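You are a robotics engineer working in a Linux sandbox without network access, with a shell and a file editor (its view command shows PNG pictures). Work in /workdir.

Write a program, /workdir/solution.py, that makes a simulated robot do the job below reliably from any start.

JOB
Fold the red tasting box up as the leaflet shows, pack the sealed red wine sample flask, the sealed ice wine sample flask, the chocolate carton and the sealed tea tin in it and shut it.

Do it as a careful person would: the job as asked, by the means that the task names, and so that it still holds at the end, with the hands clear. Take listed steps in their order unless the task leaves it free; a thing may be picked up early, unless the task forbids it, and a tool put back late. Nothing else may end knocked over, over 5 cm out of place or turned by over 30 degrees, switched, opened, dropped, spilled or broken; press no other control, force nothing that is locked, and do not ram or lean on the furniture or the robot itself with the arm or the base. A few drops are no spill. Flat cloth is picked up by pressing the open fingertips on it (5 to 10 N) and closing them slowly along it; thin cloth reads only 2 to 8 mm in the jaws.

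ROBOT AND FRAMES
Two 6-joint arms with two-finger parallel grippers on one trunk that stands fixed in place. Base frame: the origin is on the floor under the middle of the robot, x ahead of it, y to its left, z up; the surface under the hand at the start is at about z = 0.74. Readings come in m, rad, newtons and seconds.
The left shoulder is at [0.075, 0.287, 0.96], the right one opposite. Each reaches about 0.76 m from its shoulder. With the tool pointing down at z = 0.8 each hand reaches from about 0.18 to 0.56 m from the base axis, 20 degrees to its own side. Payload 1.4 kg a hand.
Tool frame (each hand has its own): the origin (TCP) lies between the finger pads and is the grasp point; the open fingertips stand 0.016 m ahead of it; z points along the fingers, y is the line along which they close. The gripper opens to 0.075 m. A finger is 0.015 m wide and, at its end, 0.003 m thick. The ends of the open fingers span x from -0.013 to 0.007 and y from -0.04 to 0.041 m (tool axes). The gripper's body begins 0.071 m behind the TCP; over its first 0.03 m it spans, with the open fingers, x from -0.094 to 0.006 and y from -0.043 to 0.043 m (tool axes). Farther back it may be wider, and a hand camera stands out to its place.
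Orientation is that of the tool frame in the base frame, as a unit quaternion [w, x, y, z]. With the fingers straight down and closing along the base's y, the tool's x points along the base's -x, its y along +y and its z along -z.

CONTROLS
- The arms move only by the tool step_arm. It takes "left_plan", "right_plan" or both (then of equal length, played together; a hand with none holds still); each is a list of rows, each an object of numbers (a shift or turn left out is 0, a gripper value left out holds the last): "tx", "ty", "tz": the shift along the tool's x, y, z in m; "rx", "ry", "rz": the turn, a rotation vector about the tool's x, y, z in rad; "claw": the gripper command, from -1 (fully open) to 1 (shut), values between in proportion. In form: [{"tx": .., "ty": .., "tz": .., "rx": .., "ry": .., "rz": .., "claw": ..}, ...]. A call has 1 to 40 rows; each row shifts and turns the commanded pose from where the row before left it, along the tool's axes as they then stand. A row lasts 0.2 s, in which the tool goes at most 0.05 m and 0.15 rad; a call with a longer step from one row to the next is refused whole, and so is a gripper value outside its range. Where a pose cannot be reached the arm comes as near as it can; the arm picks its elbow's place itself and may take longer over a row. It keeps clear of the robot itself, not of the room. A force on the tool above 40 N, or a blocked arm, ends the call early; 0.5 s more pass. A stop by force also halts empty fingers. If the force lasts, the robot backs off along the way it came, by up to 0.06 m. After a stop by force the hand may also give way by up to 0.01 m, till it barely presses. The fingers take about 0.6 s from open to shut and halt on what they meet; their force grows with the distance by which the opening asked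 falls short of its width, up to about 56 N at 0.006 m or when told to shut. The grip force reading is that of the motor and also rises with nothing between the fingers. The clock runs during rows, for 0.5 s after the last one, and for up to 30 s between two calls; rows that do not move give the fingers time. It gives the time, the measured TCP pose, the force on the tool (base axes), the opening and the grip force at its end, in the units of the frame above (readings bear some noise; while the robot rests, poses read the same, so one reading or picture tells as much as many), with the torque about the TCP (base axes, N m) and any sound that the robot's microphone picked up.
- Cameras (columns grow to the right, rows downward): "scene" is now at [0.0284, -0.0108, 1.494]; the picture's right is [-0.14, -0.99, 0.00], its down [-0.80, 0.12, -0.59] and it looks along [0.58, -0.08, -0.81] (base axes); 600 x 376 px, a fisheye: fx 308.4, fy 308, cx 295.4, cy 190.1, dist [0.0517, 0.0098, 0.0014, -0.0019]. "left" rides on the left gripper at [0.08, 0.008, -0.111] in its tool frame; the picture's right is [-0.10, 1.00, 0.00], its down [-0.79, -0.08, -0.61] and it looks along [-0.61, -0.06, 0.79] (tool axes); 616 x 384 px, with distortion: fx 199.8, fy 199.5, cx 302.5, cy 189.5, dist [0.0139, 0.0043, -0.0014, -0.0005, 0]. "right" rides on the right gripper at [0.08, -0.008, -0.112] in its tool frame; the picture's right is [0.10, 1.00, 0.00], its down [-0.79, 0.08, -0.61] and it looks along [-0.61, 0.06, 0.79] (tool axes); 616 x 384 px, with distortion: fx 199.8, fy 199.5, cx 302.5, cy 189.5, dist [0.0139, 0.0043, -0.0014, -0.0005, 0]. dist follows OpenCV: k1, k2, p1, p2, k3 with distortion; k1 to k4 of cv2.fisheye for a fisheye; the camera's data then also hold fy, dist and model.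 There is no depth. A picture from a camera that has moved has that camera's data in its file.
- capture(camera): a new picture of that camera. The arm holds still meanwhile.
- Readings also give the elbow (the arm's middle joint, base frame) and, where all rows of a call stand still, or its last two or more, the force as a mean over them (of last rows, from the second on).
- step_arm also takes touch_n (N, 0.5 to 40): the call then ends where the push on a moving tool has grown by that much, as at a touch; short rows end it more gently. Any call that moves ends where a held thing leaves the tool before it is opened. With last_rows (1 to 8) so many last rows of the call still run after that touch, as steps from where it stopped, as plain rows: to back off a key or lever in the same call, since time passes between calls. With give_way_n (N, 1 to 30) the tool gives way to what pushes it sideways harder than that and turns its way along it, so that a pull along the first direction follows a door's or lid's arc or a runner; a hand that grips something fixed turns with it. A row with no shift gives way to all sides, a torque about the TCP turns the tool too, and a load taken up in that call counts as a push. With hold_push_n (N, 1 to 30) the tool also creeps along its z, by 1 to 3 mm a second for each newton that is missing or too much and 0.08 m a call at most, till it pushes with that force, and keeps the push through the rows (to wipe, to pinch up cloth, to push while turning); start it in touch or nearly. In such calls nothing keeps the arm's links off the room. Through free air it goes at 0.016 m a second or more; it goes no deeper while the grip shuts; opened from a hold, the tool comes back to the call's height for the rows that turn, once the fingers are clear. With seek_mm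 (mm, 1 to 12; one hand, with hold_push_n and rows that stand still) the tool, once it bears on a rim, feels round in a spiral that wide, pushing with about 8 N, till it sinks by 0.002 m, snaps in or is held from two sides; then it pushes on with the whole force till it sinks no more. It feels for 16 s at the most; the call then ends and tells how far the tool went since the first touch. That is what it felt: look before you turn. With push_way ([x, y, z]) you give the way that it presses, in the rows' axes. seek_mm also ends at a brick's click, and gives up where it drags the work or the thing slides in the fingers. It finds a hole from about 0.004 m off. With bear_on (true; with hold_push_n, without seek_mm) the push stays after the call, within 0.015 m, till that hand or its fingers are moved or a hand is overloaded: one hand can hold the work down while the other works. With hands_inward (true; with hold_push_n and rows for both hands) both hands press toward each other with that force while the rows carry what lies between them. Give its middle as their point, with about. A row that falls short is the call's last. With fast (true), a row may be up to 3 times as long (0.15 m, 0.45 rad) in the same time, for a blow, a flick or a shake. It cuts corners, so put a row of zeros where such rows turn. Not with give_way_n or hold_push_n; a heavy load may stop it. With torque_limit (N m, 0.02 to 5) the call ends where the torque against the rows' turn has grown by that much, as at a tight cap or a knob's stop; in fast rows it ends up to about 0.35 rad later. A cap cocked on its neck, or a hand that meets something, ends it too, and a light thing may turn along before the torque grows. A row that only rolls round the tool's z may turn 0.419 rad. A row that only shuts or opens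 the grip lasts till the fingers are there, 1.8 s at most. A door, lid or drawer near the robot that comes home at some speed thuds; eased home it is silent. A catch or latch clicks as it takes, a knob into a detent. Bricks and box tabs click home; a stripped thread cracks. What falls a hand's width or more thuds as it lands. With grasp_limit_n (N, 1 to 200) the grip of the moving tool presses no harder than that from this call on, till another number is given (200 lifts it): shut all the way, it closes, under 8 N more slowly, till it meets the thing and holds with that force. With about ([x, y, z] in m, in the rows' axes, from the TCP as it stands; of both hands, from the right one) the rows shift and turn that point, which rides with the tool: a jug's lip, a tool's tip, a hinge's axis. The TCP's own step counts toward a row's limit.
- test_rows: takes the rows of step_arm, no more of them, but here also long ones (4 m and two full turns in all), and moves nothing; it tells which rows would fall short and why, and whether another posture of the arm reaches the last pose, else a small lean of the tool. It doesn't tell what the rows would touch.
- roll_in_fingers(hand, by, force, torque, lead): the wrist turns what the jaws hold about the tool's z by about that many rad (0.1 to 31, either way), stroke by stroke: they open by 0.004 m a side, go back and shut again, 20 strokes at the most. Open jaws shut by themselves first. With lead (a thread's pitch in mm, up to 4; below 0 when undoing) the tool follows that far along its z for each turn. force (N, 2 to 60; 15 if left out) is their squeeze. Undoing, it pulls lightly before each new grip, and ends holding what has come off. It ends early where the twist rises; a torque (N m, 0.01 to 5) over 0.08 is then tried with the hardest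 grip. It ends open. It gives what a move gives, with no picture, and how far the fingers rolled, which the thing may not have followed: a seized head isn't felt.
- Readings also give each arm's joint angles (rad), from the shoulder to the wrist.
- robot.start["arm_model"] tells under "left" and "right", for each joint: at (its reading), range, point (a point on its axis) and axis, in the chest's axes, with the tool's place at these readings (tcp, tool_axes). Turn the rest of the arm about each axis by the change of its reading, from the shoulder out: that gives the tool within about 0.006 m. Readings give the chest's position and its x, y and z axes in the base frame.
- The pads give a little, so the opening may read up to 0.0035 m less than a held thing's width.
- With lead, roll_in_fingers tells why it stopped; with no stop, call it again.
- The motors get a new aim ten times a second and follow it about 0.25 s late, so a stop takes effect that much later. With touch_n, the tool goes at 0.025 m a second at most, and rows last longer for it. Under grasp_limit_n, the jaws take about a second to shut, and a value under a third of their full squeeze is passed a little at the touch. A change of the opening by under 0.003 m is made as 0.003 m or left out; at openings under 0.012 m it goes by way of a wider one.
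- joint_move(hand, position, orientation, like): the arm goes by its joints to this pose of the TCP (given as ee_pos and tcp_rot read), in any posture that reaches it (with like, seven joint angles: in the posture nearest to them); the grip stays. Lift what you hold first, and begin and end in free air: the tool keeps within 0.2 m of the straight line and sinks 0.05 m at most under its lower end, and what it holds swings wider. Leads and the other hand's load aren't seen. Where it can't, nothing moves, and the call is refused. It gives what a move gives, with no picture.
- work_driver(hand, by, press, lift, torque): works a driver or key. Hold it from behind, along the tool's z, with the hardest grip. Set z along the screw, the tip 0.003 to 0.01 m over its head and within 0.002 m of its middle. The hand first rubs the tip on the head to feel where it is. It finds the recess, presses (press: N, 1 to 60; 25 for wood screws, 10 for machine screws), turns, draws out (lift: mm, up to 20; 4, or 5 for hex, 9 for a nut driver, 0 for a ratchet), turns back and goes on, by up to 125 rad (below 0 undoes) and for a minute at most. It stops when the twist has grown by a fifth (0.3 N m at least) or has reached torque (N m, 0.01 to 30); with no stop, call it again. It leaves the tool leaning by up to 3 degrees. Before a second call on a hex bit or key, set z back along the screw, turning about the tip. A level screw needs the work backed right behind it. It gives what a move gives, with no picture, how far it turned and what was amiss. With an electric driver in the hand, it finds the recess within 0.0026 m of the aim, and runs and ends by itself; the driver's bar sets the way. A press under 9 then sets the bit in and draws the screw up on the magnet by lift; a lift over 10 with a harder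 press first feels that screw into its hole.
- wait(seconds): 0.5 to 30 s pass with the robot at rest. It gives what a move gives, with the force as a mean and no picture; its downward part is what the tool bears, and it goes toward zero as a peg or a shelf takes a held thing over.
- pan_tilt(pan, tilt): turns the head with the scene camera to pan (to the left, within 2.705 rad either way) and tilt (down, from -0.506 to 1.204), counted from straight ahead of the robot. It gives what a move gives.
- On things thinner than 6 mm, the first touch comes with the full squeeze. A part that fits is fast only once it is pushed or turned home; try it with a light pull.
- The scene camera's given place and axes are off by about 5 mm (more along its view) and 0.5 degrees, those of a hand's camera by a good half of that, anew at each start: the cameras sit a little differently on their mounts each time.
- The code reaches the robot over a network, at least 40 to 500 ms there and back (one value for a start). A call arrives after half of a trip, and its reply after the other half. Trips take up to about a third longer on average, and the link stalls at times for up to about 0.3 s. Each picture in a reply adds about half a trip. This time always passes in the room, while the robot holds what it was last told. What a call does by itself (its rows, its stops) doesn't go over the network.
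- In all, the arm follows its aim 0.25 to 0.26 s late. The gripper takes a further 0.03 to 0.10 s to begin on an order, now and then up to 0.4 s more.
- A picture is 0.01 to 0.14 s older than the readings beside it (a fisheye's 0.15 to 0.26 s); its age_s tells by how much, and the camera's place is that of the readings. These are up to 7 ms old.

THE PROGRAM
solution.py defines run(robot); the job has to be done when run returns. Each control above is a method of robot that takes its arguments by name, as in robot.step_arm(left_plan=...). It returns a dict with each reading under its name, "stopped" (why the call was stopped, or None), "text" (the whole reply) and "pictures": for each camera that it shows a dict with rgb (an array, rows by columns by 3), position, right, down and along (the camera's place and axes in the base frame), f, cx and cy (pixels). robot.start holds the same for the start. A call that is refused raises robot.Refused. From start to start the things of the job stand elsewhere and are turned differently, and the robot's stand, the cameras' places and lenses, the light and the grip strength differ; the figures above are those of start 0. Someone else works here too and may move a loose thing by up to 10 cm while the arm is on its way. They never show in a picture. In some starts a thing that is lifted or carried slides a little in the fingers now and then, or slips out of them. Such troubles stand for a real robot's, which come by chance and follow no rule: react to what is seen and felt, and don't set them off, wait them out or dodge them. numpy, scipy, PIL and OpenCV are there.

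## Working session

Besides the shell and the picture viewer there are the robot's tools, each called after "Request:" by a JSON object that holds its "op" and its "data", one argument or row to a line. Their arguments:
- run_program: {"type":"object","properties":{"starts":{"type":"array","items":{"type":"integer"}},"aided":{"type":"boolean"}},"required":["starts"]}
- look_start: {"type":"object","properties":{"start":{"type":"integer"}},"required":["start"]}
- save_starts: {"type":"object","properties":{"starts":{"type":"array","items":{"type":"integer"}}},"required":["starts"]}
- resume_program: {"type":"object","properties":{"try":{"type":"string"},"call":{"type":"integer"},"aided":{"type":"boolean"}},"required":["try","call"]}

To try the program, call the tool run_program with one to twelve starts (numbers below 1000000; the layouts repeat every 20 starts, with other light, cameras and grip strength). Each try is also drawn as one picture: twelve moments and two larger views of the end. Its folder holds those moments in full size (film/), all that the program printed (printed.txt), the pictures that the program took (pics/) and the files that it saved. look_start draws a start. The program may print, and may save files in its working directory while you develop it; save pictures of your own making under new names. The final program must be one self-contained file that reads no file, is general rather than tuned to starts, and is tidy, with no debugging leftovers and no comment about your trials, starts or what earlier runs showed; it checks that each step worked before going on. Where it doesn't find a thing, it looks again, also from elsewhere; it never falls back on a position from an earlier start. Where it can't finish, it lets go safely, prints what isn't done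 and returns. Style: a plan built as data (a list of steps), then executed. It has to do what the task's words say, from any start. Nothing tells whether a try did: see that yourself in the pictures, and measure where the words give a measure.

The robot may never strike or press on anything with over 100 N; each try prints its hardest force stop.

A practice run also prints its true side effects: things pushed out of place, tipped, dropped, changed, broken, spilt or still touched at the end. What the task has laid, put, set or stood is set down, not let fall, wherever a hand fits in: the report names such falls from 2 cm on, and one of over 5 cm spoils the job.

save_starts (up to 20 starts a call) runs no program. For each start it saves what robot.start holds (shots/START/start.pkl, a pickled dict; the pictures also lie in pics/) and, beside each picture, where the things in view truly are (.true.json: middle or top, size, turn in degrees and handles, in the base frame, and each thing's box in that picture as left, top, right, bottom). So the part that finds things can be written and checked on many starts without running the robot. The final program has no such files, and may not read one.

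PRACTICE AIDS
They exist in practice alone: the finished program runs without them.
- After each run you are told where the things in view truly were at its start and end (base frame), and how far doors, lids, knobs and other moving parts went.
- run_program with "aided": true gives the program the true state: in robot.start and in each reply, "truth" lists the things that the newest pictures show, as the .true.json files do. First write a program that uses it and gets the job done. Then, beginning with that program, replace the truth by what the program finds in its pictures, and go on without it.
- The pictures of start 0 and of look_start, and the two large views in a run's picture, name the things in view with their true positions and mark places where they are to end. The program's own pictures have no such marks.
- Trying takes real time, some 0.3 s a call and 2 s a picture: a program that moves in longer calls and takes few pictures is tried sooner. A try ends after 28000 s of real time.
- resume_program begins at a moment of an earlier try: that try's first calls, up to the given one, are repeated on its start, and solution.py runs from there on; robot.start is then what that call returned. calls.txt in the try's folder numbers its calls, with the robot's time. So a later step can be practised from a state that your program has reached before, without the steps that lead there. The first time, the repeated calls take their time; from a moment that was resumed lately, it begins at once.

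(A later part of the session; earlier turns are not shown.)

```bash
cd /workdir; cat src/a_math.py src/b_arm.py src/c_box.py
```

```text
"""Fold the red tasting box, pack the four samples in it and shut it.

Lengths are in mm, forces in N and angles in degrees, except for joint angles and rotation vectors (rad).
The box frame has its origin on the table under the middle of the box's floor, u toward the lid, v to the left.
"""
import re
from collections import namedtuple
from functools import partial

import cv2
import numpy as np
from scipy.spatial.distance import cdist
from scipy.spatial.transform import Rotation

HANDS = ('left', 'right')
SIGN = {'left': 1, 'right': -1}
OTHER = {'left': 'right', 'right': 'left'}
TABLE = 740.0
U, V, UP = np.eye(3)
MIRROR = np.diag([1.0, -1.0, 1.0])


class Failed(Exception):
    """A step that cannot be done."""


class OutOfReach(Failed):
    """A path that the arms cannot follow."""


def vec(*values):
    return np.array(values, float)


def norm(a):
    return float(np.linalg.norm(a))


def cos(degrees):
    return np.cos(np.radians(degrees))


def sin(degrees):
    return np.sin(np.radians(degrees))


def bearing(x, y):
    return np.degrees(np.arctan2(y, x))


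def matrix(rotvec):
    return cv2.Rodrigues(np.array(rotvec, float))[0]


def rotvec(R):
    return Rotation.from_matrix(R).as_rotvec()


def turn(axis, degrees):
    return matrix(np.radians(degrees) * np.asarray(axis))


def down(yaw=0, pitch=0, roll=0):
    """Tool axes. At zero the fingers point down, with the camera toward the robot; a negative pitch leans the
    hand toward its camera, a negative roll to the camera's left."""
    return turn(UP, yaw) @ turn(V, pitch) @ turn(U, roll) @ np.diag([-1.0, 1.0, -1.0])


def mirrored(hand, a):
    """A point or tool axes, given for the left hand, for this hand."""
    a = np.array(a, float)
    if hand == 'left':
        return a
    return MIRROR @ a @ MIRROR if a.ndim == 2 else MIRROR @ a


# ---------------------------------------------------------------- the arms

JOINTS = [0, 1, 3, 4, 5, 6]
TIP = 16.0
OPEN = 75.0
SHELF_X, SHELF_Z = 168, 865
STIFFNESS = 1000 * vec(75, 70, 75, 12, 11, 10)
# Spread of the errors of an arm: joint zeros, base shift and turn, sag, backlash, camera shift and turn.
ARM_SPREAD = np.repeat([0.02, 0.05, 6, 0.015, 0.003, 0.01, 0.005, 2, 0.004], [3, 3, 3, 3, 2, 2, 2, 3, 3])


def finger_balls():
    balls = []
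    for back, radius in ((3, 2), (9, 2.5), (16, 3.2), (24, 4.4), (33, 6), (44, 9), (56, 12.5), (68, 14)):
        width = 12.5 + 0.85 * back + 1.4 * max(0, back - 50)
        for x in np.linspace(6 - radius, 6 - width + radius, int(width / (1.6 * radius + 1)) + 1):
            balls.append((x, radius, -back, radius))
    return np.array(balls)


FINGER = finger_balls()
PALM = np.array([(x, y, -91, 14) for x in (-6, -31, -57, -82) for y in (-34, -11, 11, 34)]
                + [(-44, 0, -back, 30) for back in (120, 145, 170, 190)] + [(-82, 0, -115, 18)]
                + [(x, 0, -134, 7) for x in range(-10, 80, 12)] + [(88, 0, -135, 20)], float)


def clearance(a, b):
    """The gap between two sets of balls."""
    return (cdist(a[:, :3], b[:, :3]) - a[:, 3:] - b[:, 3]).min()


def shelf_clearance(balls):
    return (np.hypot(*np.maximum(balls[:, [0, 2]] - [SHELF_X, SHELF_Z], 0).T) - balls[:, 3]).min()


class Arm:
    """Kinematics of one arm, up to the point between its fingertips."""

    def __init__(self, model, chest):
        self.zero = np.array(model['at'])[JOINTS]
        self.limits = np.array(model['range'])[JOINTS]
        self.points = 1000 * (np.array(model['point'])[JOINTS] + chest)
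        axes = np.array(model['axis'])[JOINTS]
        self.axes = axes / np.linalg.norm(axes, axis=1)[:, None]
        self.tool = Rotation.from_matrix(np.array(model['tool_axes']).T).as_matrix()
        self.tip = 1000 * (np.array(model['tcp']) + chest) + TIP * self.tool[:, 2]

    def pose(self, q):
        """The tip, the tool axes, and a point on and the direction of each joint's axis."""
        R, shift, points, axes = np.eye(3), np.zeros(3), [], []
        for point, axis, angle in zip(self.points, self.axes, q - self.zero):
            points.append(R @ point + shift)
            axes.append(R @ axis)
            step = matrix(axis * angle)
            shift = shift + R @ (point - step @ point)
            R = R @ step
        return R @ self.tip + shift, R @ self.tool, np.array(points), np.array(axes)

    def jacobian(self, q):
        tip, R, points, axes = self.pose(q)
        return tip, R, np.vstack([np.cross(axes, tip - points).T, axes.T])

    def pressing(self, q, wrench):
        """The command under which the soft joints, held at q, press with this force and torque."""
        return q + self.jacobian(q)[2].T @ wrench / STIFFNESS

    def solve(self, tip, R, q):
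        """The joint angles near q for this pose, and by how much they miss it."""
        for _ in range(40):
            at, axes, J = self.jacobian(q)
            miss = np.r_[tip - at, 200 * rotvec(R @ axes.T)]
            if norm(miss) < 0.02:
                break
            J[3:] *= 200
            step = J.T @ np.linalg.solve(J @ J.T + 10 * np.eye(6), miss)
            q = q + step * min(1, 0.4 / np.abs(step).max())
        return q, norm(miss)

    def posture(self, tip, R):
        """The joint angles for a pose with the elbow up and the wrist not flipped."""
        q = vec(0.6, 0.6, 1.7, 0.7, 1.57, 0)
        q[5] = np.radians(bearing(*(self.pose(q)[1].T @ R[:, 0])[:2])) * np.sign(self.axes[5] @ self.tool[:, 2])
        q = self.solve(tip, R, q)[0]
        q[5] = (q[5] + np.pi) % (2 * np.pi) - np.pi
        return q

    def room(self, q):
        """How far the joints are from their stops."""
        return min((q - self.limits[:, 0]).min(), (self.limits[:, 1] - q).min())

    def error_effects(self, q):
        """The pose as read, and the shift and turn at the tip that each error of ARM_SPREAD brings."""
        tip, R, points, axes = self.pose(q)
        J = np.vstack([np.cross(axes, tip - points).T, axes.T])
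        load = np.zeros(6)
        for mass, middle, last in ((1.4, points[1:3].mean(0), 1), (1.0, points[2:4].mean(0), 2),
                                   (0.8, points[4], 3), (0.7, points[5] + 40 * R[:, 2], 5)):
            load[:last + 1] -= 0.0098 * mass * np.cross(axes, middle - points)[:last + 1, 2]
        eye, nil = np.eye(3), np.zeros((3, 3))
        base = np.block([[eye, np.cross(eye, tip - points[0]).T], [nil, eye]])
        mount = np.block([[R, np.cross(R.T, R @ vec(-80, 0, 127)).T], [nil, R]])
        return tip, R, np.hstack([J, base, (J * load)[:, 1:5], (J * np.tanh(load / 0.05))[:, 3:5], mount])

    def balls(self, q, width):
        """Balls (x, y, z, radius) that fill the fingers, the hand and the arm."""
        tip, R, points, axes = self.pose(q)
        finger = FINGER + [0, width / 2, 0, 0]
        hand = np.vstack([finger, finger * [1, -1, 1, 1], PALM])
        hand[:, :3] = hand[:, :3] @ R.T + tip
        wrist = points[5] - 35.3 * R[:, 2]
        out = (points[4] - wrist) / norm(points[4] - wrist)
        elbow = points[2] + np.cross(points[3] - points[2], axes[2]) * 0.2
        links = [(wrist + out * d, 33) for d in (45, 75)] + [((wrist + points[3]) / 2 + out * 35, 30)]
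        links += [(points[3] + axes[3] * d, 36) for d in (-15, 15)] + [(points[2], 55)]
        links += [(elbow + (points[3] - elbow) * t, 34) for t in np.linspace(0.1, 0.9, 7)]
        links += [(points[1] + (points[2] - points[1]) * t, 40) for t in np.linspace(0, 0.8, 6)]
        return np.vstack([hand, [np.r_[middle, radius] for middle, radius in links]])


# ---------------------------------------------------------------- the box

CARD = 1.6
# A panel of the flat blank: what it hangs on, a point of its crease, the way out from the crease, its outline
# (which begins and ends at that crease) and those sides of the outline where further panels hang on it.
Panel = namedtuple('Panel', 'parent hinge out outline creases')


def blank():
    def both(half):
        return half + [(u, -v) for u, v in half[::-1]]

    panels = {
        'floor': (None, (0, 0), (1, 0), both([(-65, 106), (65, 106)]), (0, 1, 2)),
        'front wall': ('floor', (-65, 0), (-1, 0), both([(-65, 106), (-117, 106)]), (1,)),
        'wall top': ('front wall', (-117, 0), (-1, 0), both([(-117, 104), (-121, 104)]), (1,)),
        'inner wall': ('wall top', (-121, 0), (-1, 0), both([(-121, 103.6), (-171.5, 100.8), (-171.5, 76),
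                                                             (-173.5, 75), (-173.5, 41), (-171.5, 40)]), ()),
        'back wall': ('floor', (65, 0), (1, 0), both([(65, 106), (117, 106)]), (1,)),
        'lid': ('back wall', (117, 0), (1, 0), both([(117, 102), (238.2, 102)]), (0, 1, 2)),
        'tuck': ('lid', (238.2, 0), (1, 0), both([(238.2, 98.1), (283.2, 86)]), ())}
    for side, s in SIGN.items():
        for name, parent, hinge, out, outline, creases in (
                ('side', 'floor', (0, 106), (0, 1), [(-62.5, 106), (-62.5, 157.2), (62.5, 157.2), (62.5, 106)], (0, 2)),
                ('front ear', side + ' side', (-62.5, 130), (-1, 0),
                 [(-62.5, 157.2), (-102, 156.2), (-121.7, 146.3), (-121.7, 108), (-62.5, 108)], ()),
                ('back ear', side + ' side', (62.5, 130), (1, 0),
                 [(62.5, 157.2), (99.8, 156.1), (119.3, 146.1), (119.3, 108), (62.5, 108)], ()),
                ('wing', 'lid', (170, 102), (0, 1),
                 [(120.9, 102), (127.3, 118.2), (142.7, 132.1), (170.2, 147.1), (216.3, 147), (234.1, 102)], ())):
            panels[f'{side} {name}'] = (parent, vec(1, s) * hinge, vec(1, s) * out, vec(1, s) * outline, creases)
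    return {name: Panel(parent, vec(*hinge, 0), vec(*out, 0), np.pad(np.array(outline, float), ((0, 0), (0, 1))), creases)
            for name, (parent, hinge, out, outline, creases) in panels.items()}


PANELS = blank()
CREASES = list(PANELS)[1:]


def placed(angles):
    """For each panel, the turn and shift that take it from the flat blank to its place in the box frame."""
    places = {'floor': (np.eye(3), UP * CARD / 2)}
    for name in CREASES:
        panel = PANELS[name]
        R, shift = places[panel.parent]
        fold = turn(np.cross(panel.out, UP), angles.get(name, 0))
        places[name] = (R @ fold, shift + R @ (panel.hinge - fold @ panel.hinge))
    return places


def lineage(name):
    """The creases between a panel and the floor."""
    return [name] + lineage(PANELS[name].parent) if name in CREASES else []


def bounds(outline):
    """Outward normals and offsets of the sides of an outline's convex hull."""
    hull = cv2.convexHull(outline[:, :2].astype(np.float32))[:, 0].astype(float)
    along = np.roll(hull, -1, 0) - hull
    normals = np.c_[along[:, 1], -along[:, 0]] / np.linalg.norm(along, axis=1)[:, None]
    return normals, (hull * normals).sum(1)


BOUNDS = {name: bounds(panel.outline) for name, panel in PANELS.items()}


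def beyond(name, points):
    """How far points, given as on the flat blank, lie outside a panel's outline."""
    normals, offsets = BOUNDS[name]
    return (points[:, :2] @ normals.T - offsets).max(1)


def card_clearance(angles, balls):
    """The gap between the card and some balls."""
    gaps = []
    for name, (R, shift) in placed(angles).items():
        flat = (balls[:, :3] - shift) @ R
        gaps.append(np.hypot(np.maximum(beyond(name, flat), 0), flat[:, 2]) - balls[:, 3])
    return np.min(gaps)


def rim_samples(spacing=4):
    """Points along the panels' outlines: panel, place, outward direction and whether the card is cut there."""
    samples = []
    for index, panel in enumerate(PANELS.values()):
        ends = np.roll(panel.outline, -1, 0)
        sense = np.sign(np.cross(panel.outline, ends)[:, 2].sum())
        for side, (a, b) in enumerate(zip(panel.outline, ends)):
            count = int(norm(b - a) / spacing - 0.5)
            cut = side not in panel.creases and side < len(ends) - 1
            samples += [(index, a + (b - a) * (k + 1) / (count + 1), sense * np.cross(b - a, UP) / norm(b - a), cut)
                        for k in range(count)]
    return [np.array(column) for column in zip(*samples)]


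def face_samples(spacing=14):
    """Points spread over the panels: panel and place."""
    grid = np.mgrid[-175:290:spacing, -154:160:spacing, 0:1].reshape(3, -1).T.astype(float)
    inside = [grid[beyond(name, grid) < 0] for name in PANELS]
    return np.repeat(np.arange(len(inside)), [len(part) for part in inside]), np.vstack(inside)


RIM_PANEL, RIM, RIM_OUT, RIM_CUT = rim_samples()
FACE_PANEL, FACE = face_samples()
MOVED_BY = np.array([[crease in lineage(name) for crease in CREASES] for name in PANELS])


def first_hit(places, eye, targets):
    """Where rays from the eye first meet the card, in parts of the way to their targets (infinite if never)."""
    first = np.full(len(targets), np.inf)
    for name, (R, shift) in places.items():
        start, rays = (eye - shift) @ R, (targets - eye) @ R
        part = -start[2] / np.where(np.abs(rays[:, 2]) < 1e-9, 1e-9, rays[:, 2])
        hit = (part > 0) & (beyond(name, start + part[:, None] * rays) < 0.5)
        first = np.where(hit, np.minimum(first, part), first)
    return first
```

```bash
cd /workdir; cat src/d_see.py src/d_things.py
```

```text
# ---------------------------------------------------------------- seeing the box

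class View:
    """A picture with its camera's place and axes in the box frame."""

    def __init__(self, picture, eye, axes, box):
        self.picture, self.eye, self.axes, self.box = picture, eye, axes, box

    def project(self, points):
        lens, k = self.picture, self.picture['dist']
        x, y, z = np.moveaxis((points - self.eye) @ self.axes, -1, 0)
        if lens['model'] == 'fisheye':
            r = np.hypot(x, y) + 1e-9
            angle = np.arctan2(r, z)
            scale = angle * np.polyval([k[3], k[2], k[1], k[0], 1], angle ** 2) / r
            x, y = x * scale, y * scale
        else:
            z = np.maximum(z, 0.3 * np.hypot(x, y) + 1e-6)
            a, b = x / z, y / z
            r2 = a * a + b * b
            scale = np.polyval([k[4], k[1], k[0], 1], r2)
            x = a * scale + 2 * k[2] * a * b + k[3] * (r2 + 2 * a * a)
            y = b * scale + k[2] * (r2 + 2 * b * b) + 2 * k[3] * a * b
        return np.stack([lens['f'] * x + lens['cx'], lens['fy'] * y + lens['cy']], -1)

    def shows(self, points, balls):
        """Which points are in the picture, and neither behind the robot's shelf nor behind these balls."""
        height, width = self.picture['rgb'].shape[:2]
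        pixels = self.project(points)
        shown = (pixels > 4).all(-1) & (pixels < [width - 5, height - 5]).all(-1)
        rays = points - self.eye
        reach = np.linalg.norm(rays, axis=-1)
        origin, axes = self.box
        to_shelf = vec(SHELF_X + 10, 0, SHELF_Z) - origin - axes @ self.eye
        if to_shelf[0] > 0:
            shown &= rays @ (np.cross(to_shelf, V) @ axes) > 0
        for middle, radius in zip(balls[:, :3] - self.eye, 1.15 * balls[:, 3] + 2):
            along = rays @ middle / reach
            shown &= (middle @ middle - along ** 2 > radius ** 2) | (along < 0) | (middle @ middle < 45 ** 2)
        return shown


def sample(image, pixels):
    flat = np.clip(pixels, -10, 2000).astype(np.float32)
    return cv2.remap(image, flat[..., 0], flat[..., 1], cv2.INTER_LINEAR, borderMode=cv2.BORDER_REPLICATE)


def redness(rgb):
    """Grows with the share of red card in a pixel; wood, cut edges and the robot give next to none."""
    return np.maximum(rgb[..., 0] - 1.3 * rgb[..., 1], 0)


def is_card(rgb):
    red, green, blue = np.moveaxis(rgb, -1, 0)
    return (green < 0.56 * red) & (green - blue < 0.3 * (red - blue)) & (red > 35)


def find_edges(rgb, pixels, normals, against_card, radius):
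    """Look along the normals for the end of the red card, or for its cut edge where more card lies behind it.
    Gives where one was found and how far out."""
    steps = np.arange(-radius - 2.5, radius + 2.6, 0.5)
    colours = sample(rgb, pixels[:, None] + steps[:, None] * normals[:, None])
    red, card = redness(colours), is_card(colours)
    inner, outer = card[:, :-10], card[:, 10:]
    fall = red[:, 4:-6] - red[:, 6:-4]
    dip = np.minimum(red[:, 1:-9], red[:, 9:-1]) - red[:, 5:-5]
    strength = np.maximum(np.where(against_card[:, None], dip, fall), 0)
    score = strength * (inner & (outer == against_card[:, None])) / (red[:, :-10] + 20)
    rows, best = np.arange(len(pixels)), score.argmax(1)
    near = np.clip(best[:, None] + np.arange(-3, 4), 0, score.shape[1] - 1)
    weights = strength[rows[:, None], near] + 1e-6
    return score[rows, best] > 0.12, (steps[5:-5][near] * weights).sum(1) / weights.sum(1)


class Belief:
    """A Kalman filter over the errors of arms and cameras, the box's place and the angles of its creases."""

    ERRORS = {'left': slice(0, 24), 'right': slice(24, 48), 'scene': slice(48, 54)}
    JITTER, PLACE, ANGLES = slice(54, 60), slice(60, 63), slice(63, None)

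    def __init__(self, arms):
        self.arms = arms
        spread = np.r_[ARM_SPREAD, ARM_SPREAD, [6] * 3, [0.01] * 3, np.ones(9), [0.3] * len(CREASES)]
        self.x, self.P = np.zeros(len(spread)), np.diag(spread ** 2)

    def assume(self, part, value, spread):
        """Start anew on a part of the state."""
        index = np.atleast_1d(np.arange(len(self.x))[part])
        self.x[index] = value
        self.P[index, :] = self.P[:, index] = 0
        self.P[index, index] = np.square(spread)

    def expect(self, crease, angle, spread=5):
        self.assume(self.ANGLES.start + CREASES.index(crease), angle, spread)

    def loosen(self, shift):
        """The box may have slid by about this much."""
        self.assume(self.PLACE, self.place, [shift, shift, shift / 2])

    @property
    def angles(self):
        return dict(zip(CREASES, self.x[self.ANGLES]))

    @property
    def place(self):
        """The box's x, y and yaw."""
        return self.x[self.PLACE].copy()

    @property
    def box(self):
        """Origin and axes of the box frame."""
        x, y, yaw = self.place
        return vec(x, y, TABLE), turn(UP, yaw)

    def error(self, hand, q):
        """The pose as read, and the shift and turn from there to the true one."""
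        tip, R, effects = self.arms[hand].error_effects(q)
        twist = effects[:, :18] @ self.x[self.ERRORS[hand]][:18]
        return tip, R, twist[:3], matrix(twist[3:])

    def tool(self, hand, q):
        """The true tip and tool axes."""
        tip, R, shift, twist = self.error(hand, q)
        return tip + shift, twist @ R

    def balls(self, hand, q, width):
        tip, _, shift, twist = self.error(hand, q)
        balls = self.arms[hand].balls(q, width)
        balls[:, :3] = (balls[:, :3] - tip) @ twist.T + tip + shift
        return balls

    def joints(self, hand, tip, R, q):
        """The joint readings near q at which the tool truly has this pose, and by how much they miss it."""
        for _ in range(2):
            shift, twist = self.error(hand, q)[2:]
            q, miss = self.arms[hand].solve(tip - shift, twist.T @ R, q)
        return q, miss

    def in_box(self, points):
        """Points or balls of the base frame, in the box frame."""
        origin, axes = self.box
        points = np.array(points, float)
        points[..., :3] = (points[..., :3] - origin) @ axes
        return points

    def view(self, shot):
        """The shot as a View, and how its camera shifts and turns in the box frame with the state."""
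        picture, camera = shot.picture, shot.camera
        eye = 1000 * np.array(picture['position'])
        pivot, _, effects = self.arms[camera].error_effects(shot.q[camera]) if camera in HANDS else (eye, 0, np.eye(6))
        H = np.zeros((6, len(self.x)))
        H[:, self.ERRORS[camera]], H[:, self.JITTER] = effects, np.eye(6)
        twist = H @ self.x
        lever = matrix(twist[3:]) @ (eye - pivot)
        origin, axes = self.box
        eye = pivot + twist[:3] + lever - origin
        H[:3] += np.cross(H[3:].T, lever).T
        H[:, self.PLACE] = -np.c_[np.eye(6)[:, :2], np.radians(np.r_[np.cross(UP, eye), UP])]
        camera_axes = np.array([picture[k] for k in ('right', 'down', 'along')]).T
        view = View(picture, eye @ axes, axes.T @ matrix(twist[3:]) @ camera_axes, self.box)
        return view, np.vstack([axes.T @ H[:3], axes.T @ H[3:]])

    def match(self, shot, radius):
        """Compare the rims that should show with the picture. Gives their panels, which were found, how many
        pixels off, and how they move in the picture with the state."""
        view, H = self.view(shot)
        places = placed(self.angles)
        turns, shifts = (np.array(column)[RIM_PANEL] for column in zip(*places.values()))
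        points, out = np.einsum('nij,nj->ni', turns, RIM) + shifts, np.einsum('nij,nj->ni', turns, RIM_OUT)
        face, reach = turns[:, :, 2], np.linalg.norm(points - view.eye, axis=1)
        rays = (points - view.eye) / reach[:, None]
        facing = (rays * face).sum(1)
        across = np.cross(np.cross(face, out), rays) * np.sign(facing)[:, None]
        across /= np.linalg.norm(across, axis=1)[:, None] + 1e-9
        pixel = (reach / view.picture['f'])[:, None]
        behind = [np.isfinite(first_hit(places, view.eye, points + across * (1 + n * pixel))) for n in (2, 5)]
        edge_shows = RIM_CUT & (-(rays * out).sum(1) * CARD > 0.4 * pixel[:, 0])
        use = (first_hit(places, view.eye, points) > 1 - 2 / reach) & (np.abs(facing) * 45 > 4 * pixel[:, 0])
        use &= (behind[0] == behind[1]) & (~behind[0] | (edge_shows & (points[:, 2] > 8)))
        use[use] = view.shows(points[use], self.in_box(shot.balls(self)))
        if not use.any():
            return RIM_PANEL[use], use[use], np.zeros(0), np.zeros((0, len(self.x)))
        points = (points - face * (np.sign(facing) * ~behind[0] * CARD / 2)[:, None])[use]
        pixels = view.project(points)
        slopes = np.stack([view.project(points + 0.1 * axis) - pixels for axis in np.eye(3)], -1) / 0.1
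        normals = np.einsum('nij,nj->ni', slopes, np.cross(face, out)[use]) @ [[0, 1], [-1, 0]]
        normals *= (np.sign(np.einsum('ni,nij,nj->n', normals, slopes, across[use]))
                    / np.linalg.norm(normals, axis=1))[:, None]
        found, off = find_edges(shot.rgb, pixels, normals, behind[0][use], radius)
        gain = np.einsum('ni,nij->nj', normals, slopes)
        J = -np.c_[gain, np.cross(points - view.eye, gain)] @ H
        for k, name in enumerate(CREASES):
            R, shift = places[name]
            swing = np.cross(R @ np.cross(PANELS[name].out, UP), points - R @ PANELS[name].hinge - shift)
            J[:, self.ANGLES.start + k] = np.radians((gain * swing).sum(1)) * MOVED_BY[RIM_PANEL[use], k]
        return RIM_PANEL[use], found, off, J

    def fit(self, shot, radius, guess):
        """Correct the state by a shot. Gives, for each panel, how many rim points should show and how many do."""
        self.assume(self.JITTER, 0, [0.5] * 3 + [0.003 if shot.camera in HANDS else 0.0005] * 3)
        before, prior, self.x = self.x, np.linalg.inv(self.P), guess
        while True:
            panels, found, off, J = self.match(shot, round(radius))
            step = np.zeros(len(before))
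            for scale in (radius / 2, radius / 4, radius / 6, radius / 6):
                weighted = J.T * (found / (1 + ((off - J @ step) / scale) ** 2))
                information = prior + weighted @ J
                step = np.linalg.solve(information, weighted @ off + prior @ (before - self.x))
            self.x = self.x + step
            if radius <= 3:
                break
            radius *= 0.65
        P = np.linalg.inv(information)
        self.P = (P + P.T) / 2
        agree = found & (np.abs(off - J @ step) < 1.3)
        return {name: (int((panels == k).sum()), int(agree[panels == k].sum())) for k, name in enumerate(PANELS)}

    def update(self, shot, radius, tries=8):
        """Fit a shot, from several first guesses if need be. A poor fit changes nothing and gives None."""
        x, P, best = self.x, self.P, (0, None)
        for guess in [x, *np.random.default_rng(0).multivariate_normal(x, P, tries - 1)]:
            self.x, self.P = x.copy(), P.copy()
            counts = self.fit(shot, radius, guess)
            expected, seen = np.sum(list(counts.values()), 0)
            if seen / (expected + 10) > best[0]:
                best = (seen / (expected + 10), counts, self.x, self.P)
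            if best[0] > 0.85:
                break
        counts, self.x, self.P = best[1:] if best[0] > 0.55 else (None, x, P)
        return counts

    def evidence(self, shots, angles):
        """How many more rim points the shots bear out than not, were the creases at these angles."""
        x, self.x = self.x, self.x.copy()
        self.x[self.ANGLES] = list({**self.angles, **angles}.values())
        found = np.concatenate([self.match(shot, 3)[1] for shot in shots])
        self.x = x
        return 2 * found.sum() - len(found)

    def search(self, shot, span, turns):
        """Move the box to where it covers the most red and the least else, within span and over these turns."""
        view, cell = self.view(shot)[0], 4
        half = 420 // cell
        ticks = cell * np.arange(-half - span // cell, half + span // cell + 1)
        ground = np.stack(np.meshgrid(ticks, ticks, [0.0], indexing='ij'), -1)[:, :, 0]
        red = np.where(is_card(sample(shot.rgb, view.project(ground))), 1, -1)
        red = cv2.blur((red * view.shows(ground, self.in_box(shot.balls(self)))).astype(np.float32), (3, 3))
        axes, shifts = (np.array(column)[FACE_PANEL] for column in zip(*placed(self.angles).values()))
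        best = (-np.inf,)
        for yaw in turns:
            rays = (np.einsum('nij,nj->ni', axes, FACE) + shifts) @ turn(UP, yaw).T - view.eye
            cells = np.round((view.eye - rays * view.eye[2] / rays[:, 2:])[:, :2] / cell).astype(int) + half
            shape = np.zeros((2 * half + 1,) * 2, np.float32)
            shape[tuple(np.clip(cells, 0, 2 * half).T)] = 1
            _, score, _, (column, row) = cv2.minMaxLoc(cv2.matchTemplate(red, shape / shape.sum(), cv2.TM_CCORR))
            best = max(best, (score, row - span // cell, column - span // cell, yaw))
        self.x[self.PLACE] += self.box[1] @ vec(best[1] * cell, best[2] * cell, best[3])
        self.loosen(10)


class Shot:
    """A picture with the joint readings and grip widths of its moment."""

    def __init__(self, camera, picture, q, widths):
        self.camera, self.picture, self.q, self.widths = camera, picture, q, widths
        self.rgb = picture['rgb'].astype(np.float32)

    def balls(self, belief):
        return np.vstack([belief.balls(hand, self.q[hand], self.widths[hand]) for hand in HANDS])


# ---------------------------------------------------------------- seeing the samples

# A sample: the hand that takes it; its body's length, width, height and corner radius; whether it is a flask, with
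# a label and a cap; how its body, the ground round it and its label rank in some tints; and its berth in the box
# (u and v of its middle, and which way it lies).
Item = namedtuple('Item', 'hand length width height corner flask looks berth')
ITEMS = {'red wine flask': Item('left', 73, 40, 21, 4, True, {'light': (0, 0.9, 1), 'warm': (0, 1, 0)}, (3, 65, 0)),
         'ice wine flask': Item('left', 73, 40, 21, 4, True, {'blue': (0, 0.6, 1)}, (3, 16, 0)),
         'chocolate carton': Item('right', 85, 45, 20, 1, False, {'light': (0, 1), 'warm': (0, 1)}, (-19, -51, 90)),
         'tea tin': Item('right', 50, 50, 22, 25, False, {'green': (1, 0)}, (33, -44, 0))}
CAP = 23
ALL_YAWS = range(0, 180, 12)
LIT_CARD = (150, 60, 50)


def ramp(value, low, high):
    return np.clip((value - low) / (high - low), 0, 1).astype(np.float32)


def tints(rgb):
    """Measures of colour, scaled so that a difference of one means next to nothing."""
    red, green, blue = np.moveaxis(rgb, -1, 0) + 12
    return {'light': np.log(red) / 0.2, 'warm': np.log(np.clip(red - blue, 25, 120) + 20) / 0.2,
            'blue': np.log(np.clip(blue / green, 0.35, 0.9)) / 0.1, 'green': np.log(np.clip(green / red, 0.85, 1.2)) / 0.07}


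def outside(item, points):
    """How far points, given along and across a sample, lie outside its body."""
    over = np.abs(points[..., :2]) - vec(item.length, item.width) / 2 + item.corner
    return np.linalg.norm(np.maximum(over, 0), axis=-1) + np.minimum(over.max(-1), 0) - item.corner


def square(half, cell):
    """A level grid of points round the origin."""
    ticks = cell * np.arange(-(half // cell), half // cell + 1)
    return np.stack(np.meshgrid(ticks, ticks, [0.0], indexing='ij'), -1)[:, :, 0]


def seen_at(belief, shot, points):
    """The colours that a shot has at points of the base frame, and which of these it shows."""
    view, points = belief.view(shot)[0], belief.in_box(points)
    return sample(shot.rgb, view.project(points)), view.shows(points, belief.in_box(shot.balls(belief)))


def away_from(outline, points):
    """How far points lie outside a convex outline that is given by its bounds."""
    normals, offsets = outline
    return (points[..., :2] @ normals.T - offsets).max(-1)


def survey_table(belief, shot):
    """The bounds of the table's top, and of what the leaflet takes up or hides of it."""
    def largest_patch(mask, least):
        mask = cv2.morphologyEx((mask & shown).astype(np.uint8), cv2.MORPH_OPEN, np.ones((least, least)))
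        _, labels, stats, _ = cv2.connectedComponentsWithStats(mask)
        areas = np.r_[0, stats[1:, cv2.CC_STAT_AREA]]
        if areas.max() < 600:
            raise Failed('the table and the leaflet are not to be made out')
        return bounds(points[labels == areas.argmax()])

    points = vec(550, -100, TABLE) + square(600, 4)
    rgb, shown = seen_at(belief, shot, points)
    card = is_card(rgb)
    wood = np.median(rgb[shown & ~card & (np.abs(belief.in_box(points) - 50 * U) < 230).all(-1)], 0)
    red, green, blue = np.moveaxis(rgb, -1, 0) + 1
    pale = blue / red > min(wood[2] / wood[0] + 0.25, 0.85)
    top = card | ((red > 0.75 * wood[0]) & (red - blue > 0.5 * (wood[0] - wood[2])))
    return largest_patch(top, 9), largest_patch(pale & (green > 0.75 * wood[1]) & (points[..., 0] > 500), 2)


def match_item(belief, shot, item, top, span, cell, yaws):
    """The score, x, y and yaw of the best match for a sample, within span of a point at the height of its top."""
    points = top + square(span + 66, cell)
    rgb, shown = seen_at(belief, shot, points)
    if not item.flask:
        rgb[(rgb[..., 1] < 0.42 * rgb[..., 0]) & (rgb[..., 0] > 20)] = LIT_CARD
    maps = tints(rgb)
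    shown &= (away_from(belief.leaflet, points) > 30) & (away_from(belief.table, points) < 45)
    shown = (shown & ((maps['green'] < 1.3) | (rgb[..., 1] < 60) | ('green' in item.looks))).astype(np.float32)
    on_table = away_from(belief.table, top + square(span, cell)) < 12
    origin, axes = belief.box
    eye, patch, best = origin + axes @ belief.view(shot)[0].eye - top, square(66, cell), (0, *top[:2], 0)
    for yaw in yaws:
        R = turn(UP, yaw)
        body = np.min([outside(item, (patch + (patch - eye) * depth / eye[2]) @ R)
                       for depth in np.linspace(2 * item.flask, item.height - 2 * item.flask, 3)], 0)
        inside = ramp(body, cell / 2, -cell / 2)
        label = ramp((np.abs(patch @ R)[..., :2] - [22.5, 15.5]).max(-1), cell / 2, -cell / 2) * item.flask
        parts = [inside - label, ramp(body, 9, 7) - inside] + [label] * item.flask

        def sums(image):
            return np.array([cv2.matchTemplate(image * shown, part / part.sum(), cv2.TM_CCORR) for part in parts])

        visible, score = np.maximum(sums(1), 0.05), 0
        for tint, ranks in item.looks.items():
            means, squares = sums(maps[tint]) / visible, sums(maps[tint] ** 2) / visible
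            spread = np.sqrt(np.maximum(squares.mean(0) - means.mean(0) ** 2, 0) + 1)
            score = score + np.tensordot((ranks - np.mean(ranks)) / np.std(ranks), means, 1) / spread
        score *= on_table * ramp(visible.min(0), 0.3, 0.6) / len(parts) / len(item.looks)
        _, score, _, (column, row) = cv2.minMaxLoc(score)
        best = max(best, (score, *(top[:2] + cell * (vec(row, column) - span // cell)), yaw))
    return best


def cap_evidence(belief, shot, item, spot, lift):
    """Above 0 if a flask's cap seems to be at the end that its yaw points to, since that differs more from its flanks."""
    patch = np.mgrid[44:58:2, -5:6:2, 0:1].reshape(3, -1).T
    contrast = []
    for yaw in (spot[2], spot[2] + 180):
        points = (patch + V * vec(0, 16, -16)[:, None, None]) @ turn(UP, yaw).T
        middle, *flanks = np.log(seen_at(belief, shot, points + vec(*spot[:2], TABLE + lift + item.height / 2))[0] + 10)
        contrast.append(np.min([np.abs(middle - flank).mean() + 3 * (middle - flank).std(-1).mean() for flank in flanks]))
    return contrast[0] - contrast[1]


def find_item(belief, shot, item, near, span, lift=0, yaws=ALL_YAWS):
    """The x, y and yaw of a sample's body and how sure that is, if the shot shows it within span of a place."""
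    top = vec(*near[:2], TABLE + lift + item.height)
    is_round = item.length == item.width
    _, *top[:2], yaw = match_item(belief, shot, item, top, span, 3, [0] if is_round else yaws)
    score, *spot = match_item(belief, shot, item, top, 9, 1, [0] if is_round else yaw + np.arange(-12, 13, 1.5))
    return vec(*spot), score
```

```bash
cd /workdir; cat src/e_rig.py src/f_steps.py
```

```text
# ---------------------------------------------------------------- moving

# Where the fingertips are to be in the base frame, the grip's width (None: as it is), and the force and torque
# with which they are to press there.
Aim = namedtuple('Aim', 'tip R width wrench')
NO_PUSH = np.zeros(6)


def blend(a, b, part):
    return Aim(a.tip + (b.tip - a.tip) * part, a.R @ matrix(rotvec(a.R.T @ b.R) * part),
               a.width + (b.width - a.width) * part, a.wrench + (b.wrench - a.wrench) * part)


def as_steps(command, rows):
    """Aims and their commands as rows of step_arm, each a step from the command before."""
    for aim, (tip, R) in rows:
        (last_tip, last_R), command = command, (tip, R)
        shift = (tip - last_tip - TIP * (R - last_R)[:, 2]) @ last_R / 1000
        values = [*shift, *rotvec(last_R.T @ R), np.clip(1 - 2 * aim.width / OPEN, -1, 1)]
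        yield dict(zip(('tx', 'ty', 'tz', 'rx', 'ry', 'rz', 'claw'), map(float, values)))


class Rig:
    """The robot, with what is known of its errors and of the box."""

    def __init__(self, robot):
        self.robot, self.reply = robot, robot.start
        self.arms = {h: Arm(robot.start['arm_model'][h], np.array(robot.start['chest position'])) for h in HANDS}
        self.belief = Belief(self.arms)
        self.bias = {h: np.zeros(6) for h in HANDS}
        self.command = {h: self.read(h) for h in HANDS}
        self.aim = {h: Aim(*self.tool(h), self.width(h), NO_PUSH) for h in HANDS}
        self.spots, self.course, self.clicks, self.load = {}, [], 0, {}

    def call(self, control, **arguments):
        reply = getattr(self.robot, control)(**arguments)
        if 'left_ee_pos' in reply:
            self.reply = reply
        self.clicks += (reply.get('heard') or '').count('click')
        return reply

    def read(self, hand):
        w, x, y, z = self.reply[hand + '_tcp_rot']
        R = Rotation.from_quat([x, y, z, w]).as_matrix()
        return 1000 * np.array(self.reply[hand + '_ee_pos']) + TIP * R[:, 2], R

    def q(self, hand):
        return self.arms[hand].solve(*self.read(hand), np.array(self.reply[hand + '_joint angles'])[JOINTS])[0]

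    def width(self, hand):
        return 1000 * self.reply[hand + '_gripper_width']

    def tool(self, hand):
        return self.belief.tool(hand, self.q(hand))

    def at(self, hand, point=(0, 0, 0)):
        """Where a point of the tool, given from the tip, truly is in the box frame."""
        tip, R = self.tool(hand)
        return self.belief.in_box(tip + R @ point)

    def pose(self, place, R, width=None, point=(0, 0, 0), force=(0, 0, 0)):
        """The Aim that puts a point of the tool at a place and presses there, all given in the box frame."""
        origin, axes = self.belief.box
        lever, force = axes @ R @ point, axes @ force
        return Aim(origin + axes @ place - lever, axes @ R, width, np.r_[force, np.cross(lever, force)])

    def route(self, paths, step, swing):
        """Cut the hands' paths into rows. Gives each hand's aims and commands, row by row."""
        aims, q = dict(self.aim), {h: self.q(h) for h in HANDS}
        balls = {h: self.belief.balls(h, q[h], aims[h].width) for h in HANDS}
        least_gap = min(3, clearance(*balls.values()) - 3)
        rows = {h: [] for h in paths}
        for k in range(max(map(len, paths.values()))):
            goals = {h: path[min(k, len(path) - 1)] for h, path in paths.items()}
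            goals = {h: g._replace(width=aims[h].width) if g.width is None else g for h, g in goals.items()}
            count = int(np.ceil(max(max(norm(g.tip - aims[h].tip) / step, norm(rotvec(aims[h].R.T @ g.R)) / swing,
                                        norm((g.wrench - aims[h].wrench)[:3]) / 2.5, 1) for h, g in goals.items())))
            for i in range(count):
                for h, goal in goals.items():
                    aim, arm = blend(aims[h], goal, (i + 1) / count), self.arms[h]
                    q[h], miss = self.belief.joints(h, aim.tip, aim.R, q[h])
                    command = arm.pressing(q[h], aim.wrench) + self.bias[h]
                    balls[h] = self.belief.balls(h, q[h], aim.width)
                    if miss > 1 or arm.room(command) < 0.012 or shelf_clearance(balls[h]) < 3:
                        raise OutOfReach(f'the {h} hand cannot reach {self.belief.in_box(aim.tip).round()}')
                    rows[h].append((aim, arm.pose(command)[:2]))
                if clearance(*balls.values()) < least_gap:
                    raise OutOfReach('the hands would meet')
            aims.update(goals)
        return rows

    def go(self, paths, step=30, swing=0.11, slips=2, **options):
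        """Take each hand through its list of aims, both in step, by at most step (mm) and swing (rad) a row.
        It goes on after a few stops for card that slides out from between the fingers."""
        rows = self.route(paths, step, swing)
        while any(rows.values()):
            plans = {h + '_plan': list(as_steps(self.command[h], rows[h][:40])) for h in rows}
            reply = self.call('step_arm', **plans, **options)
            cut = re.search(r'(?:stopped in|out of reach.*?) row (\d+)', reply['text'])
            done = int(cut[1]) if cut else 40
            for h in rows:
                (self.aim[h], self.command[h]), rows[h] = rows[h][:done][-1], rows[h][done:]
            if reply['stopped']:
                remainder = {h: [self.aim[h]] + [aim for aim, _ in rows.get(h, [])] for h in HANDS}
                for h in HANDS:
                    self.start_anew(h)
                if slips and not self.load and 'left the tool' in reply['stopped']:
                    return self.go(remainder, step + 1, swing + 0.005, slips - 1, **options)
            if reply['stopped'] or 'out of reach' in reply['text']:
                raise Failed(f"a move was cut short ({reply['stopped'] or 'out of reach'})")

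    def start_anew(self, hand):
        """The robot has taken the hand's present pose for its command."""
        self.command[hand], self.aim[hand] = self.read(hand), Aim(*self.tool(hand), self.aim[hand].width, NO_PUSH)

    def pin(self, hand):
        """Give the robot the hand's command outright, in case a row that fell short has left it elsewhere."""
        tip, R = self.command[hand]
        self.call('joint_move', hand=hand, position=list((tip - TIP * R[:, 2]) / 1000),
                  orientation=list(np.roll(Rotation.from_matrix(R).as_quat(), 1)), like=self.reply[hand + '_joint angles'])

    def settle(self, *hands, within=1.5, tries=2):
        """Work off what sag and friction leave between free hands and their aims."""
        for _ in range(tries):
            off = [h for h in hands if norm(self.tool(h)[0] - self.aim[h].tip) > within]
            if not off:
                return
            for h in off:
                q = self.q(h)
                wanted = self.belief.joints(h, self.aim[h].tip, self.aim[h].R, q)[0]
                self.bias[h] = np.clip(self.bias[h] + 0.8 * (wanted - q), -0.04, 0.04)
            self.go({h: [self.aim[h]] for h in off})

    def wait(self, seconds):
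        self.call('wait', seconds=seconds)

    def shoot(self, camera):
        picture = self.call('capture', camera=camera)['pictures'][camera]
        return Shot(camera, picture, {h: self.q(h) for h in HANDS}, {h: self.width(h) for h in HANDS})

    def learn(self, shot, radius=8):
        """Update the belief by a shot; the aims follow, so that the hands stay where they are."""
        q = {h: self.belief.joints(h, aim.tip, aim.R, self.q(h))[0] for h, aim in self.aim.items()}
        counts = self.belief.update(shot, radius)
        self.aim = {h: Aim(*self.belief.tool(h, q[h]), aim.width, aim.wrench) for h, aim in self.aim.items()}
        return counts

    def look(self, camera, radius=8):
        return self.learn(self.shoot(camera), radius)

    def check(self, hand, shift=3):
        """Take a fresh look at the box, which may have slid, with this hand's camera or else another."""
        self.belief.loosen(shift)
        if not any(self.look(camera, 10) for camera in (hand, OTHER[hand], 'scene')):
            raise Failed('the box is not where it was')

    def posture(self, hand, aim):
        """The joint readings for an aim, the arm's balls there (also as commanded, where it presses), and how
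        freely it gets there (below 0: not at all)."""
        q, miss = self.belief.joints(hand, aim.tip, aim.R, self.arms[hand].posture(aim.tip, aim.R))
        balls = self.belief.balls(hand, q, aim.width or 0)
        gap = min(shelf_clearance(balls), (balls[2 * len(FINGER):] @ [0, 0, 1, -1]).min() - TABLE - 4)
        if aim.wrench.any():
            balls = np.vstack([balls, self.belief.balls(hand, self.arms[hand].pressing(q, aim.wrench), 0)[2 * len(FINGER):]])
        return q, balls, -miss if miss > 1 else min(300 * (self.arms[hand].room(q) - 0.05), 2 * gap - 8, 100 * (q[2] - 0.4))

    def lifted(self, hand, aim, height):
        """An aim without its push and at least this high over the table, leaning if only that gets it there."""
        aim = aim._replace(tip=vec(*aim.tip[:2], max(aim.tip[2], TABLE + height)), wrench=NO_PUSH)
        axis = np.cross(aim.tip - self.arms[hand].points[0], UP)
        leaning = (aim._replace(R=turn(axis / norm(axis), lean) @ aim.R) for lean in range(0, 31, 5))
        return next((a for a in leaning if self.posture(hand, a)[2] > 0), aim)

    def card_gap(self, hand, aim):
        """The gap between the card and a hand there, with the sample that it may hold."""
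        load = [np.r_[aim.tip + turn(UP, angle) @ U * 35, 9] for angle in range(0, 360, 45) if hand in self.load]
        return card_clearance(self.belief.angles, self.belief.in_box([*self.posture(hand, aim)[1], *load]))

    def over(self, hand, goal, height, start=None):
        """A path up to this height, or as much higher as the card needs, across as the joints take it, and down."""
        for level in range(height, 251, 30):
            ends = [self.lifted(hand, aim, level) for aim in (start or self.aim[hand], goal)]
            a, b = (self.posture(hand, aim)[0] for aim in ends)
            across = [self.lifted(hand, Aim(*self.belief.tool(hand, a + (b - a) * k / 9), goal.width, NO_PUSH), level - 10)
                      for k in range(1, 9)]
            if all(self.card_gap(hand, aim) > 14 for aim in across):
                break
        return [ends[0], across[2], across[5], ends[1], goal]

    def travel(self, goals, height=85):
        """Take the hands over the work to their goals: together, one after the other, or by way of their rests."""
        paths = {h: self.over(h, goal, height) for h, goal in goals.items()}
        choices = [paths] + [{h: path if h == first else path[:1] * 3 + path for h, path in paths.items()} for first in goals]
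        away = {h: self.over(h, rest(h), height) for h in goals}
        back = {h: self.over(h, goal, height, rest(h))[1:] for h, goal in goals.items()}
        for last in goals:
            choices.append({h: away[h] + away[h][-1:] * 3 + back[h] if h == last else path[:1] * 4 + path
                            for h, path in paths.items()})
        for choice in choices:
            try:
                return self.go(choice, step=40, swing=0.135)
            except OutOfReach as error:
                reason = error
        raise reason


def rest(hand):
    """Where a hand waits, out of the other one's way and out of the head camera's view of the box."""
    return Aim(vec(300, 430 * SIGN[hand], 930), down(-30 * SIGN[hand], -10), None, NO_PUSH)


# ---------------------------------------------------------------- getting ready

# Poses of the left hand (ahead of the box, to its side, height, yaw, pitch, roll) from which it looks at the blank.
LOOKOUTS = [(20, 170, 130, -45, -15, 0), (-30, 130, 70, 20, -25, 0), (90, 130, 60, -10, -5, -25),
            (30, 170, 60, -10, -15, 15), (20, 110, 60, -60, -35, 0), (-40, 140, 60, -90, -5, 20),
            (20, 140, 60, -100, -10, -12), (40, 140, 70, -135, -10, 15), (0, 150, 90, -60, -15, 0)]


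def park(rig, *hands, height=130):
    rig.travel({h: rest(h) for h in hands or HANDS}, height)


def calibrate(rig):
    """Find the blank, and learn from its outline where the hands truly are."""
    park(rig)
    rig.call('pan_tilt', pan=0, tilt=1.05)
    rig.wait(0.5)
    belief, shot = rig.belief, rig.shoot('scene')
    belief.assume(belief.PLACE, (400, 0, 0), 10)
    belief.search(shot, 240, range(-180, 180, 3))
    if not belief.update(shot, 8):
        raise Failed('the flat box is not to be seen')
    origin = np.clip(belief.box[0], (350, -70, TABLE), (400, 70, TABLE))
    fits = dict.fromkeys(HANDS, 0)
    for *place, yaw, pitch, roll in LOOKOUTS:
        try:
            rig.go({h: [Aim(origin + mirrored(h, place), mirrored(h, down(yaw, pitch, roll)), 0, NO_PUSH)] * 3
                    for h in HANDS}, swing=0.13)
        except OutOfReach:
            continue
        for h in HANDS:
            fits[h] += bool(rig.look(h, 28))
    if min(fits.values()) < 5:
        raise Failed("the hands' cameras do not make out the flat box")
    belief.table, belief.leaflet = survey_table(belief, shot)


def sight(rig, name, shot, near, span, lift=0, yaws=ALL_YAWS):
    """Look for a sample in a shot. If it is there, note the x and y of its body and the way its cap points."""
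    item = ITEMS[name]
    spot, score = find_item(rig.belief, shot, item, near, span, lift, yaws)
    rig.say('sight', name[:4], shot.camera, rig.belief.in_box(spot)[:2].round(), spot[2], round(score, 2), round(cap_evidence(rig.belief, shot, item, spot, lift), 2) if item.flask else '')  # dev
    rig.spots.pop(name, None)
    if score > 0.4:
        rig.spots[name] = spot + 180 * UP * (item.flask and cap_evidence(rig.belief, shot, item, spot, lift) < 0)
    return name in rig.spots


def middle(item, spot):
    """The middle of a sample, cap included, on the table."""
    return vec(*spot[:2], TABLE) + turn(UP, spot[2]) @ U * item.flask * CAP / 2


def footprint(item, spot):
    """Points round a sample, cap included, on the table."""
    half = vec(item.length + item.flask * CAP, item.width, 0) / 2 - item.corner * (U + V)
    rays = np.array([turn(UP, angle) @ U for angle in range(10, 360, 20)])
    return middle(item, spot) + (np.sign(rays) * half + item.corner * rays) @ turn(UP, spot[2]).T


def survey(rig):
    """Take the hands out of the way and find the box again with the head camera. Gives the shot."""
    park(rig)
    shot = rig.shoot('scene')
    rig.belief.loosen(5)
    if not rig.learn(shot):
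        rig.belief.search(shot, 140, range(-45, 46, 3))
        if not rig.learn(shot):
            raise Failed('the box does not look as it should')
    return shot


def locate(rig, name, shot):
    """Find a sample in a shot of the head camera, or else with its hand's camera from a few places over the table."""
    hand, origin = ITEMS[name].hand, rig.belief.box[0]
    if sight(rig, name, shot, (430, origin[1] + 200 * SIGN[hand]), 330):
        return
    for x, y in ((320, 0), (300, 240), (480, 240), (480, 0), (380, 400)):
        above = vec(x, origin[1] + y * SIGN[hand], TABLE)
        rig.travel({hand: rig.lifted(hand, Aim(above, down(), OPEN, NO_PUSH), 150)})
        if sight(rig, name, rig.shoot(hand), above - 40 * U, 150):
            return
    raise Failed(f'the {name} is nowhere to be seen')


def locate_all(rig):
    shot = survey(rig)
    for name in ITEMS:
        locate(rig, name, shot)


def measure(rig, *creases):
    """Look at the box with all cameras, and find the angles of these creases whatever they were thought to be."""
    origin = np.clip(rig.belief.box[0], (330, -100, TABLE), (420, 100, TABLE))
    rig.travel({h: Aim(origin + mirrored(h, (-30, 185, 100)), mirrored(h, down(-10)), 0, NO_PUSH) for h in HANDS}, 100)
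    belief, shots = rig.belief, [rig.shoot(camera) for camera in ('scene', *HANDS)]
    belief.loosen(4)
    for crease in {c for name in creases for c in lineage(name)} - set(creases):
        belief.expect(crease, belief.angles[crease], 4)
    rig.measured(creases)  # dev
    if not any([rig.learn(shot, 10) for shot in shots]):
        raise Failed('the box does not look as it should')
    rig.cheat()  # dev


# ---------------------------------------------------------------- making room

# Where the box is best folded (x, y, yaw), and what it and the fingers then take up of the table, in the box frame.
BENCH, MIDDLE = vec(375, 0, 0), vec(340, 0, 0)
ELBOW_ROOM = bounds(np.array([(u, s * v) for u, v in ((-190, 165), (-20, 185), (50, 185), (220, 158), (292, 105))
                              for s in (1, -1)]))


def relative(place, points):
    """Points of the base frame in the frame of a box at this place."""
    return (points - vec(*place[:2], TABLE)) @ turn(UP, place[2])


def sweep_gaps(course, points):
    """The gaps between some points and the flat blank, all along a course."""
    places = np.vstack([np.linspace(a, b, 6) for a, b in zip(course, course[1:])])
    return np.array([min(beyond(name, relative(place, points)).min() for name in PANELS) for place in places])


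def leaflet_gap(rig, place):
    """The gap between the leaflet and the flat blank at a place."""
    return away_from(rig.belief.leaflet, RIM[::3] @ turn(UP, place[2]).T + place).min()


def choose_bench(rig):
    """Choose where to fold the box and by what course to slide it there, clear of the leaflet and the flasks."""
    flasks = np.vstack([footprint(item, rig.spots[name]) for name, item in ITEMS.items() if item.flask])

    def cost(place):
        crowding = max(0, 12 - leaflet_gap(rig, place)) + max(0, -away_from(ELBOW_ROOM, relative(place, flasks)).min())
        return norm((place - BENCH) / [25, 70, 7]) ** 2 + crowding

    start = rig.belief.place
    bench = min(BENCH + np.mgrid[-40:21:5, -120:41:5, -9:10:3].reshape(3, -1).T, key=cost)

    def course(detour):
        return [start, (start + bench) / 2 + detour, bench]

    def ease(detour):
        return (np.minimum(sweep_gaps(course(detour), flasks), 6).sum() + 5 * min(leaflet_gap(rig, course(detour)[1]), 10)
                - norm(detour) / 10)

    rig.course = course(max(np.mgrid[-30:31:15, -60:1:15, 0:1].reshape(3, -1).T, key=ease))
    rig.say('course', *np.round(rig.course), 'cost', round(cost(bench), 1), 'gaps', sweep_gaps(rig.course, flasks).round()[[0, 2, 5, 8, 11]], round(leaflet_gap(rig, bench)))  # dev


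def room_beside(rig, points):
    """How far points lie from where the blank will slide and be folded."""
    return min(sweep_gaps(rig.course, points).min() - 10, away_from(ELBOW_ROOM, relative(rig.course[-1], points)).min())


def is_at(rig, place):
    return (np.abs(rig.belief.place - place) < [9, 7, 3]).all()
```

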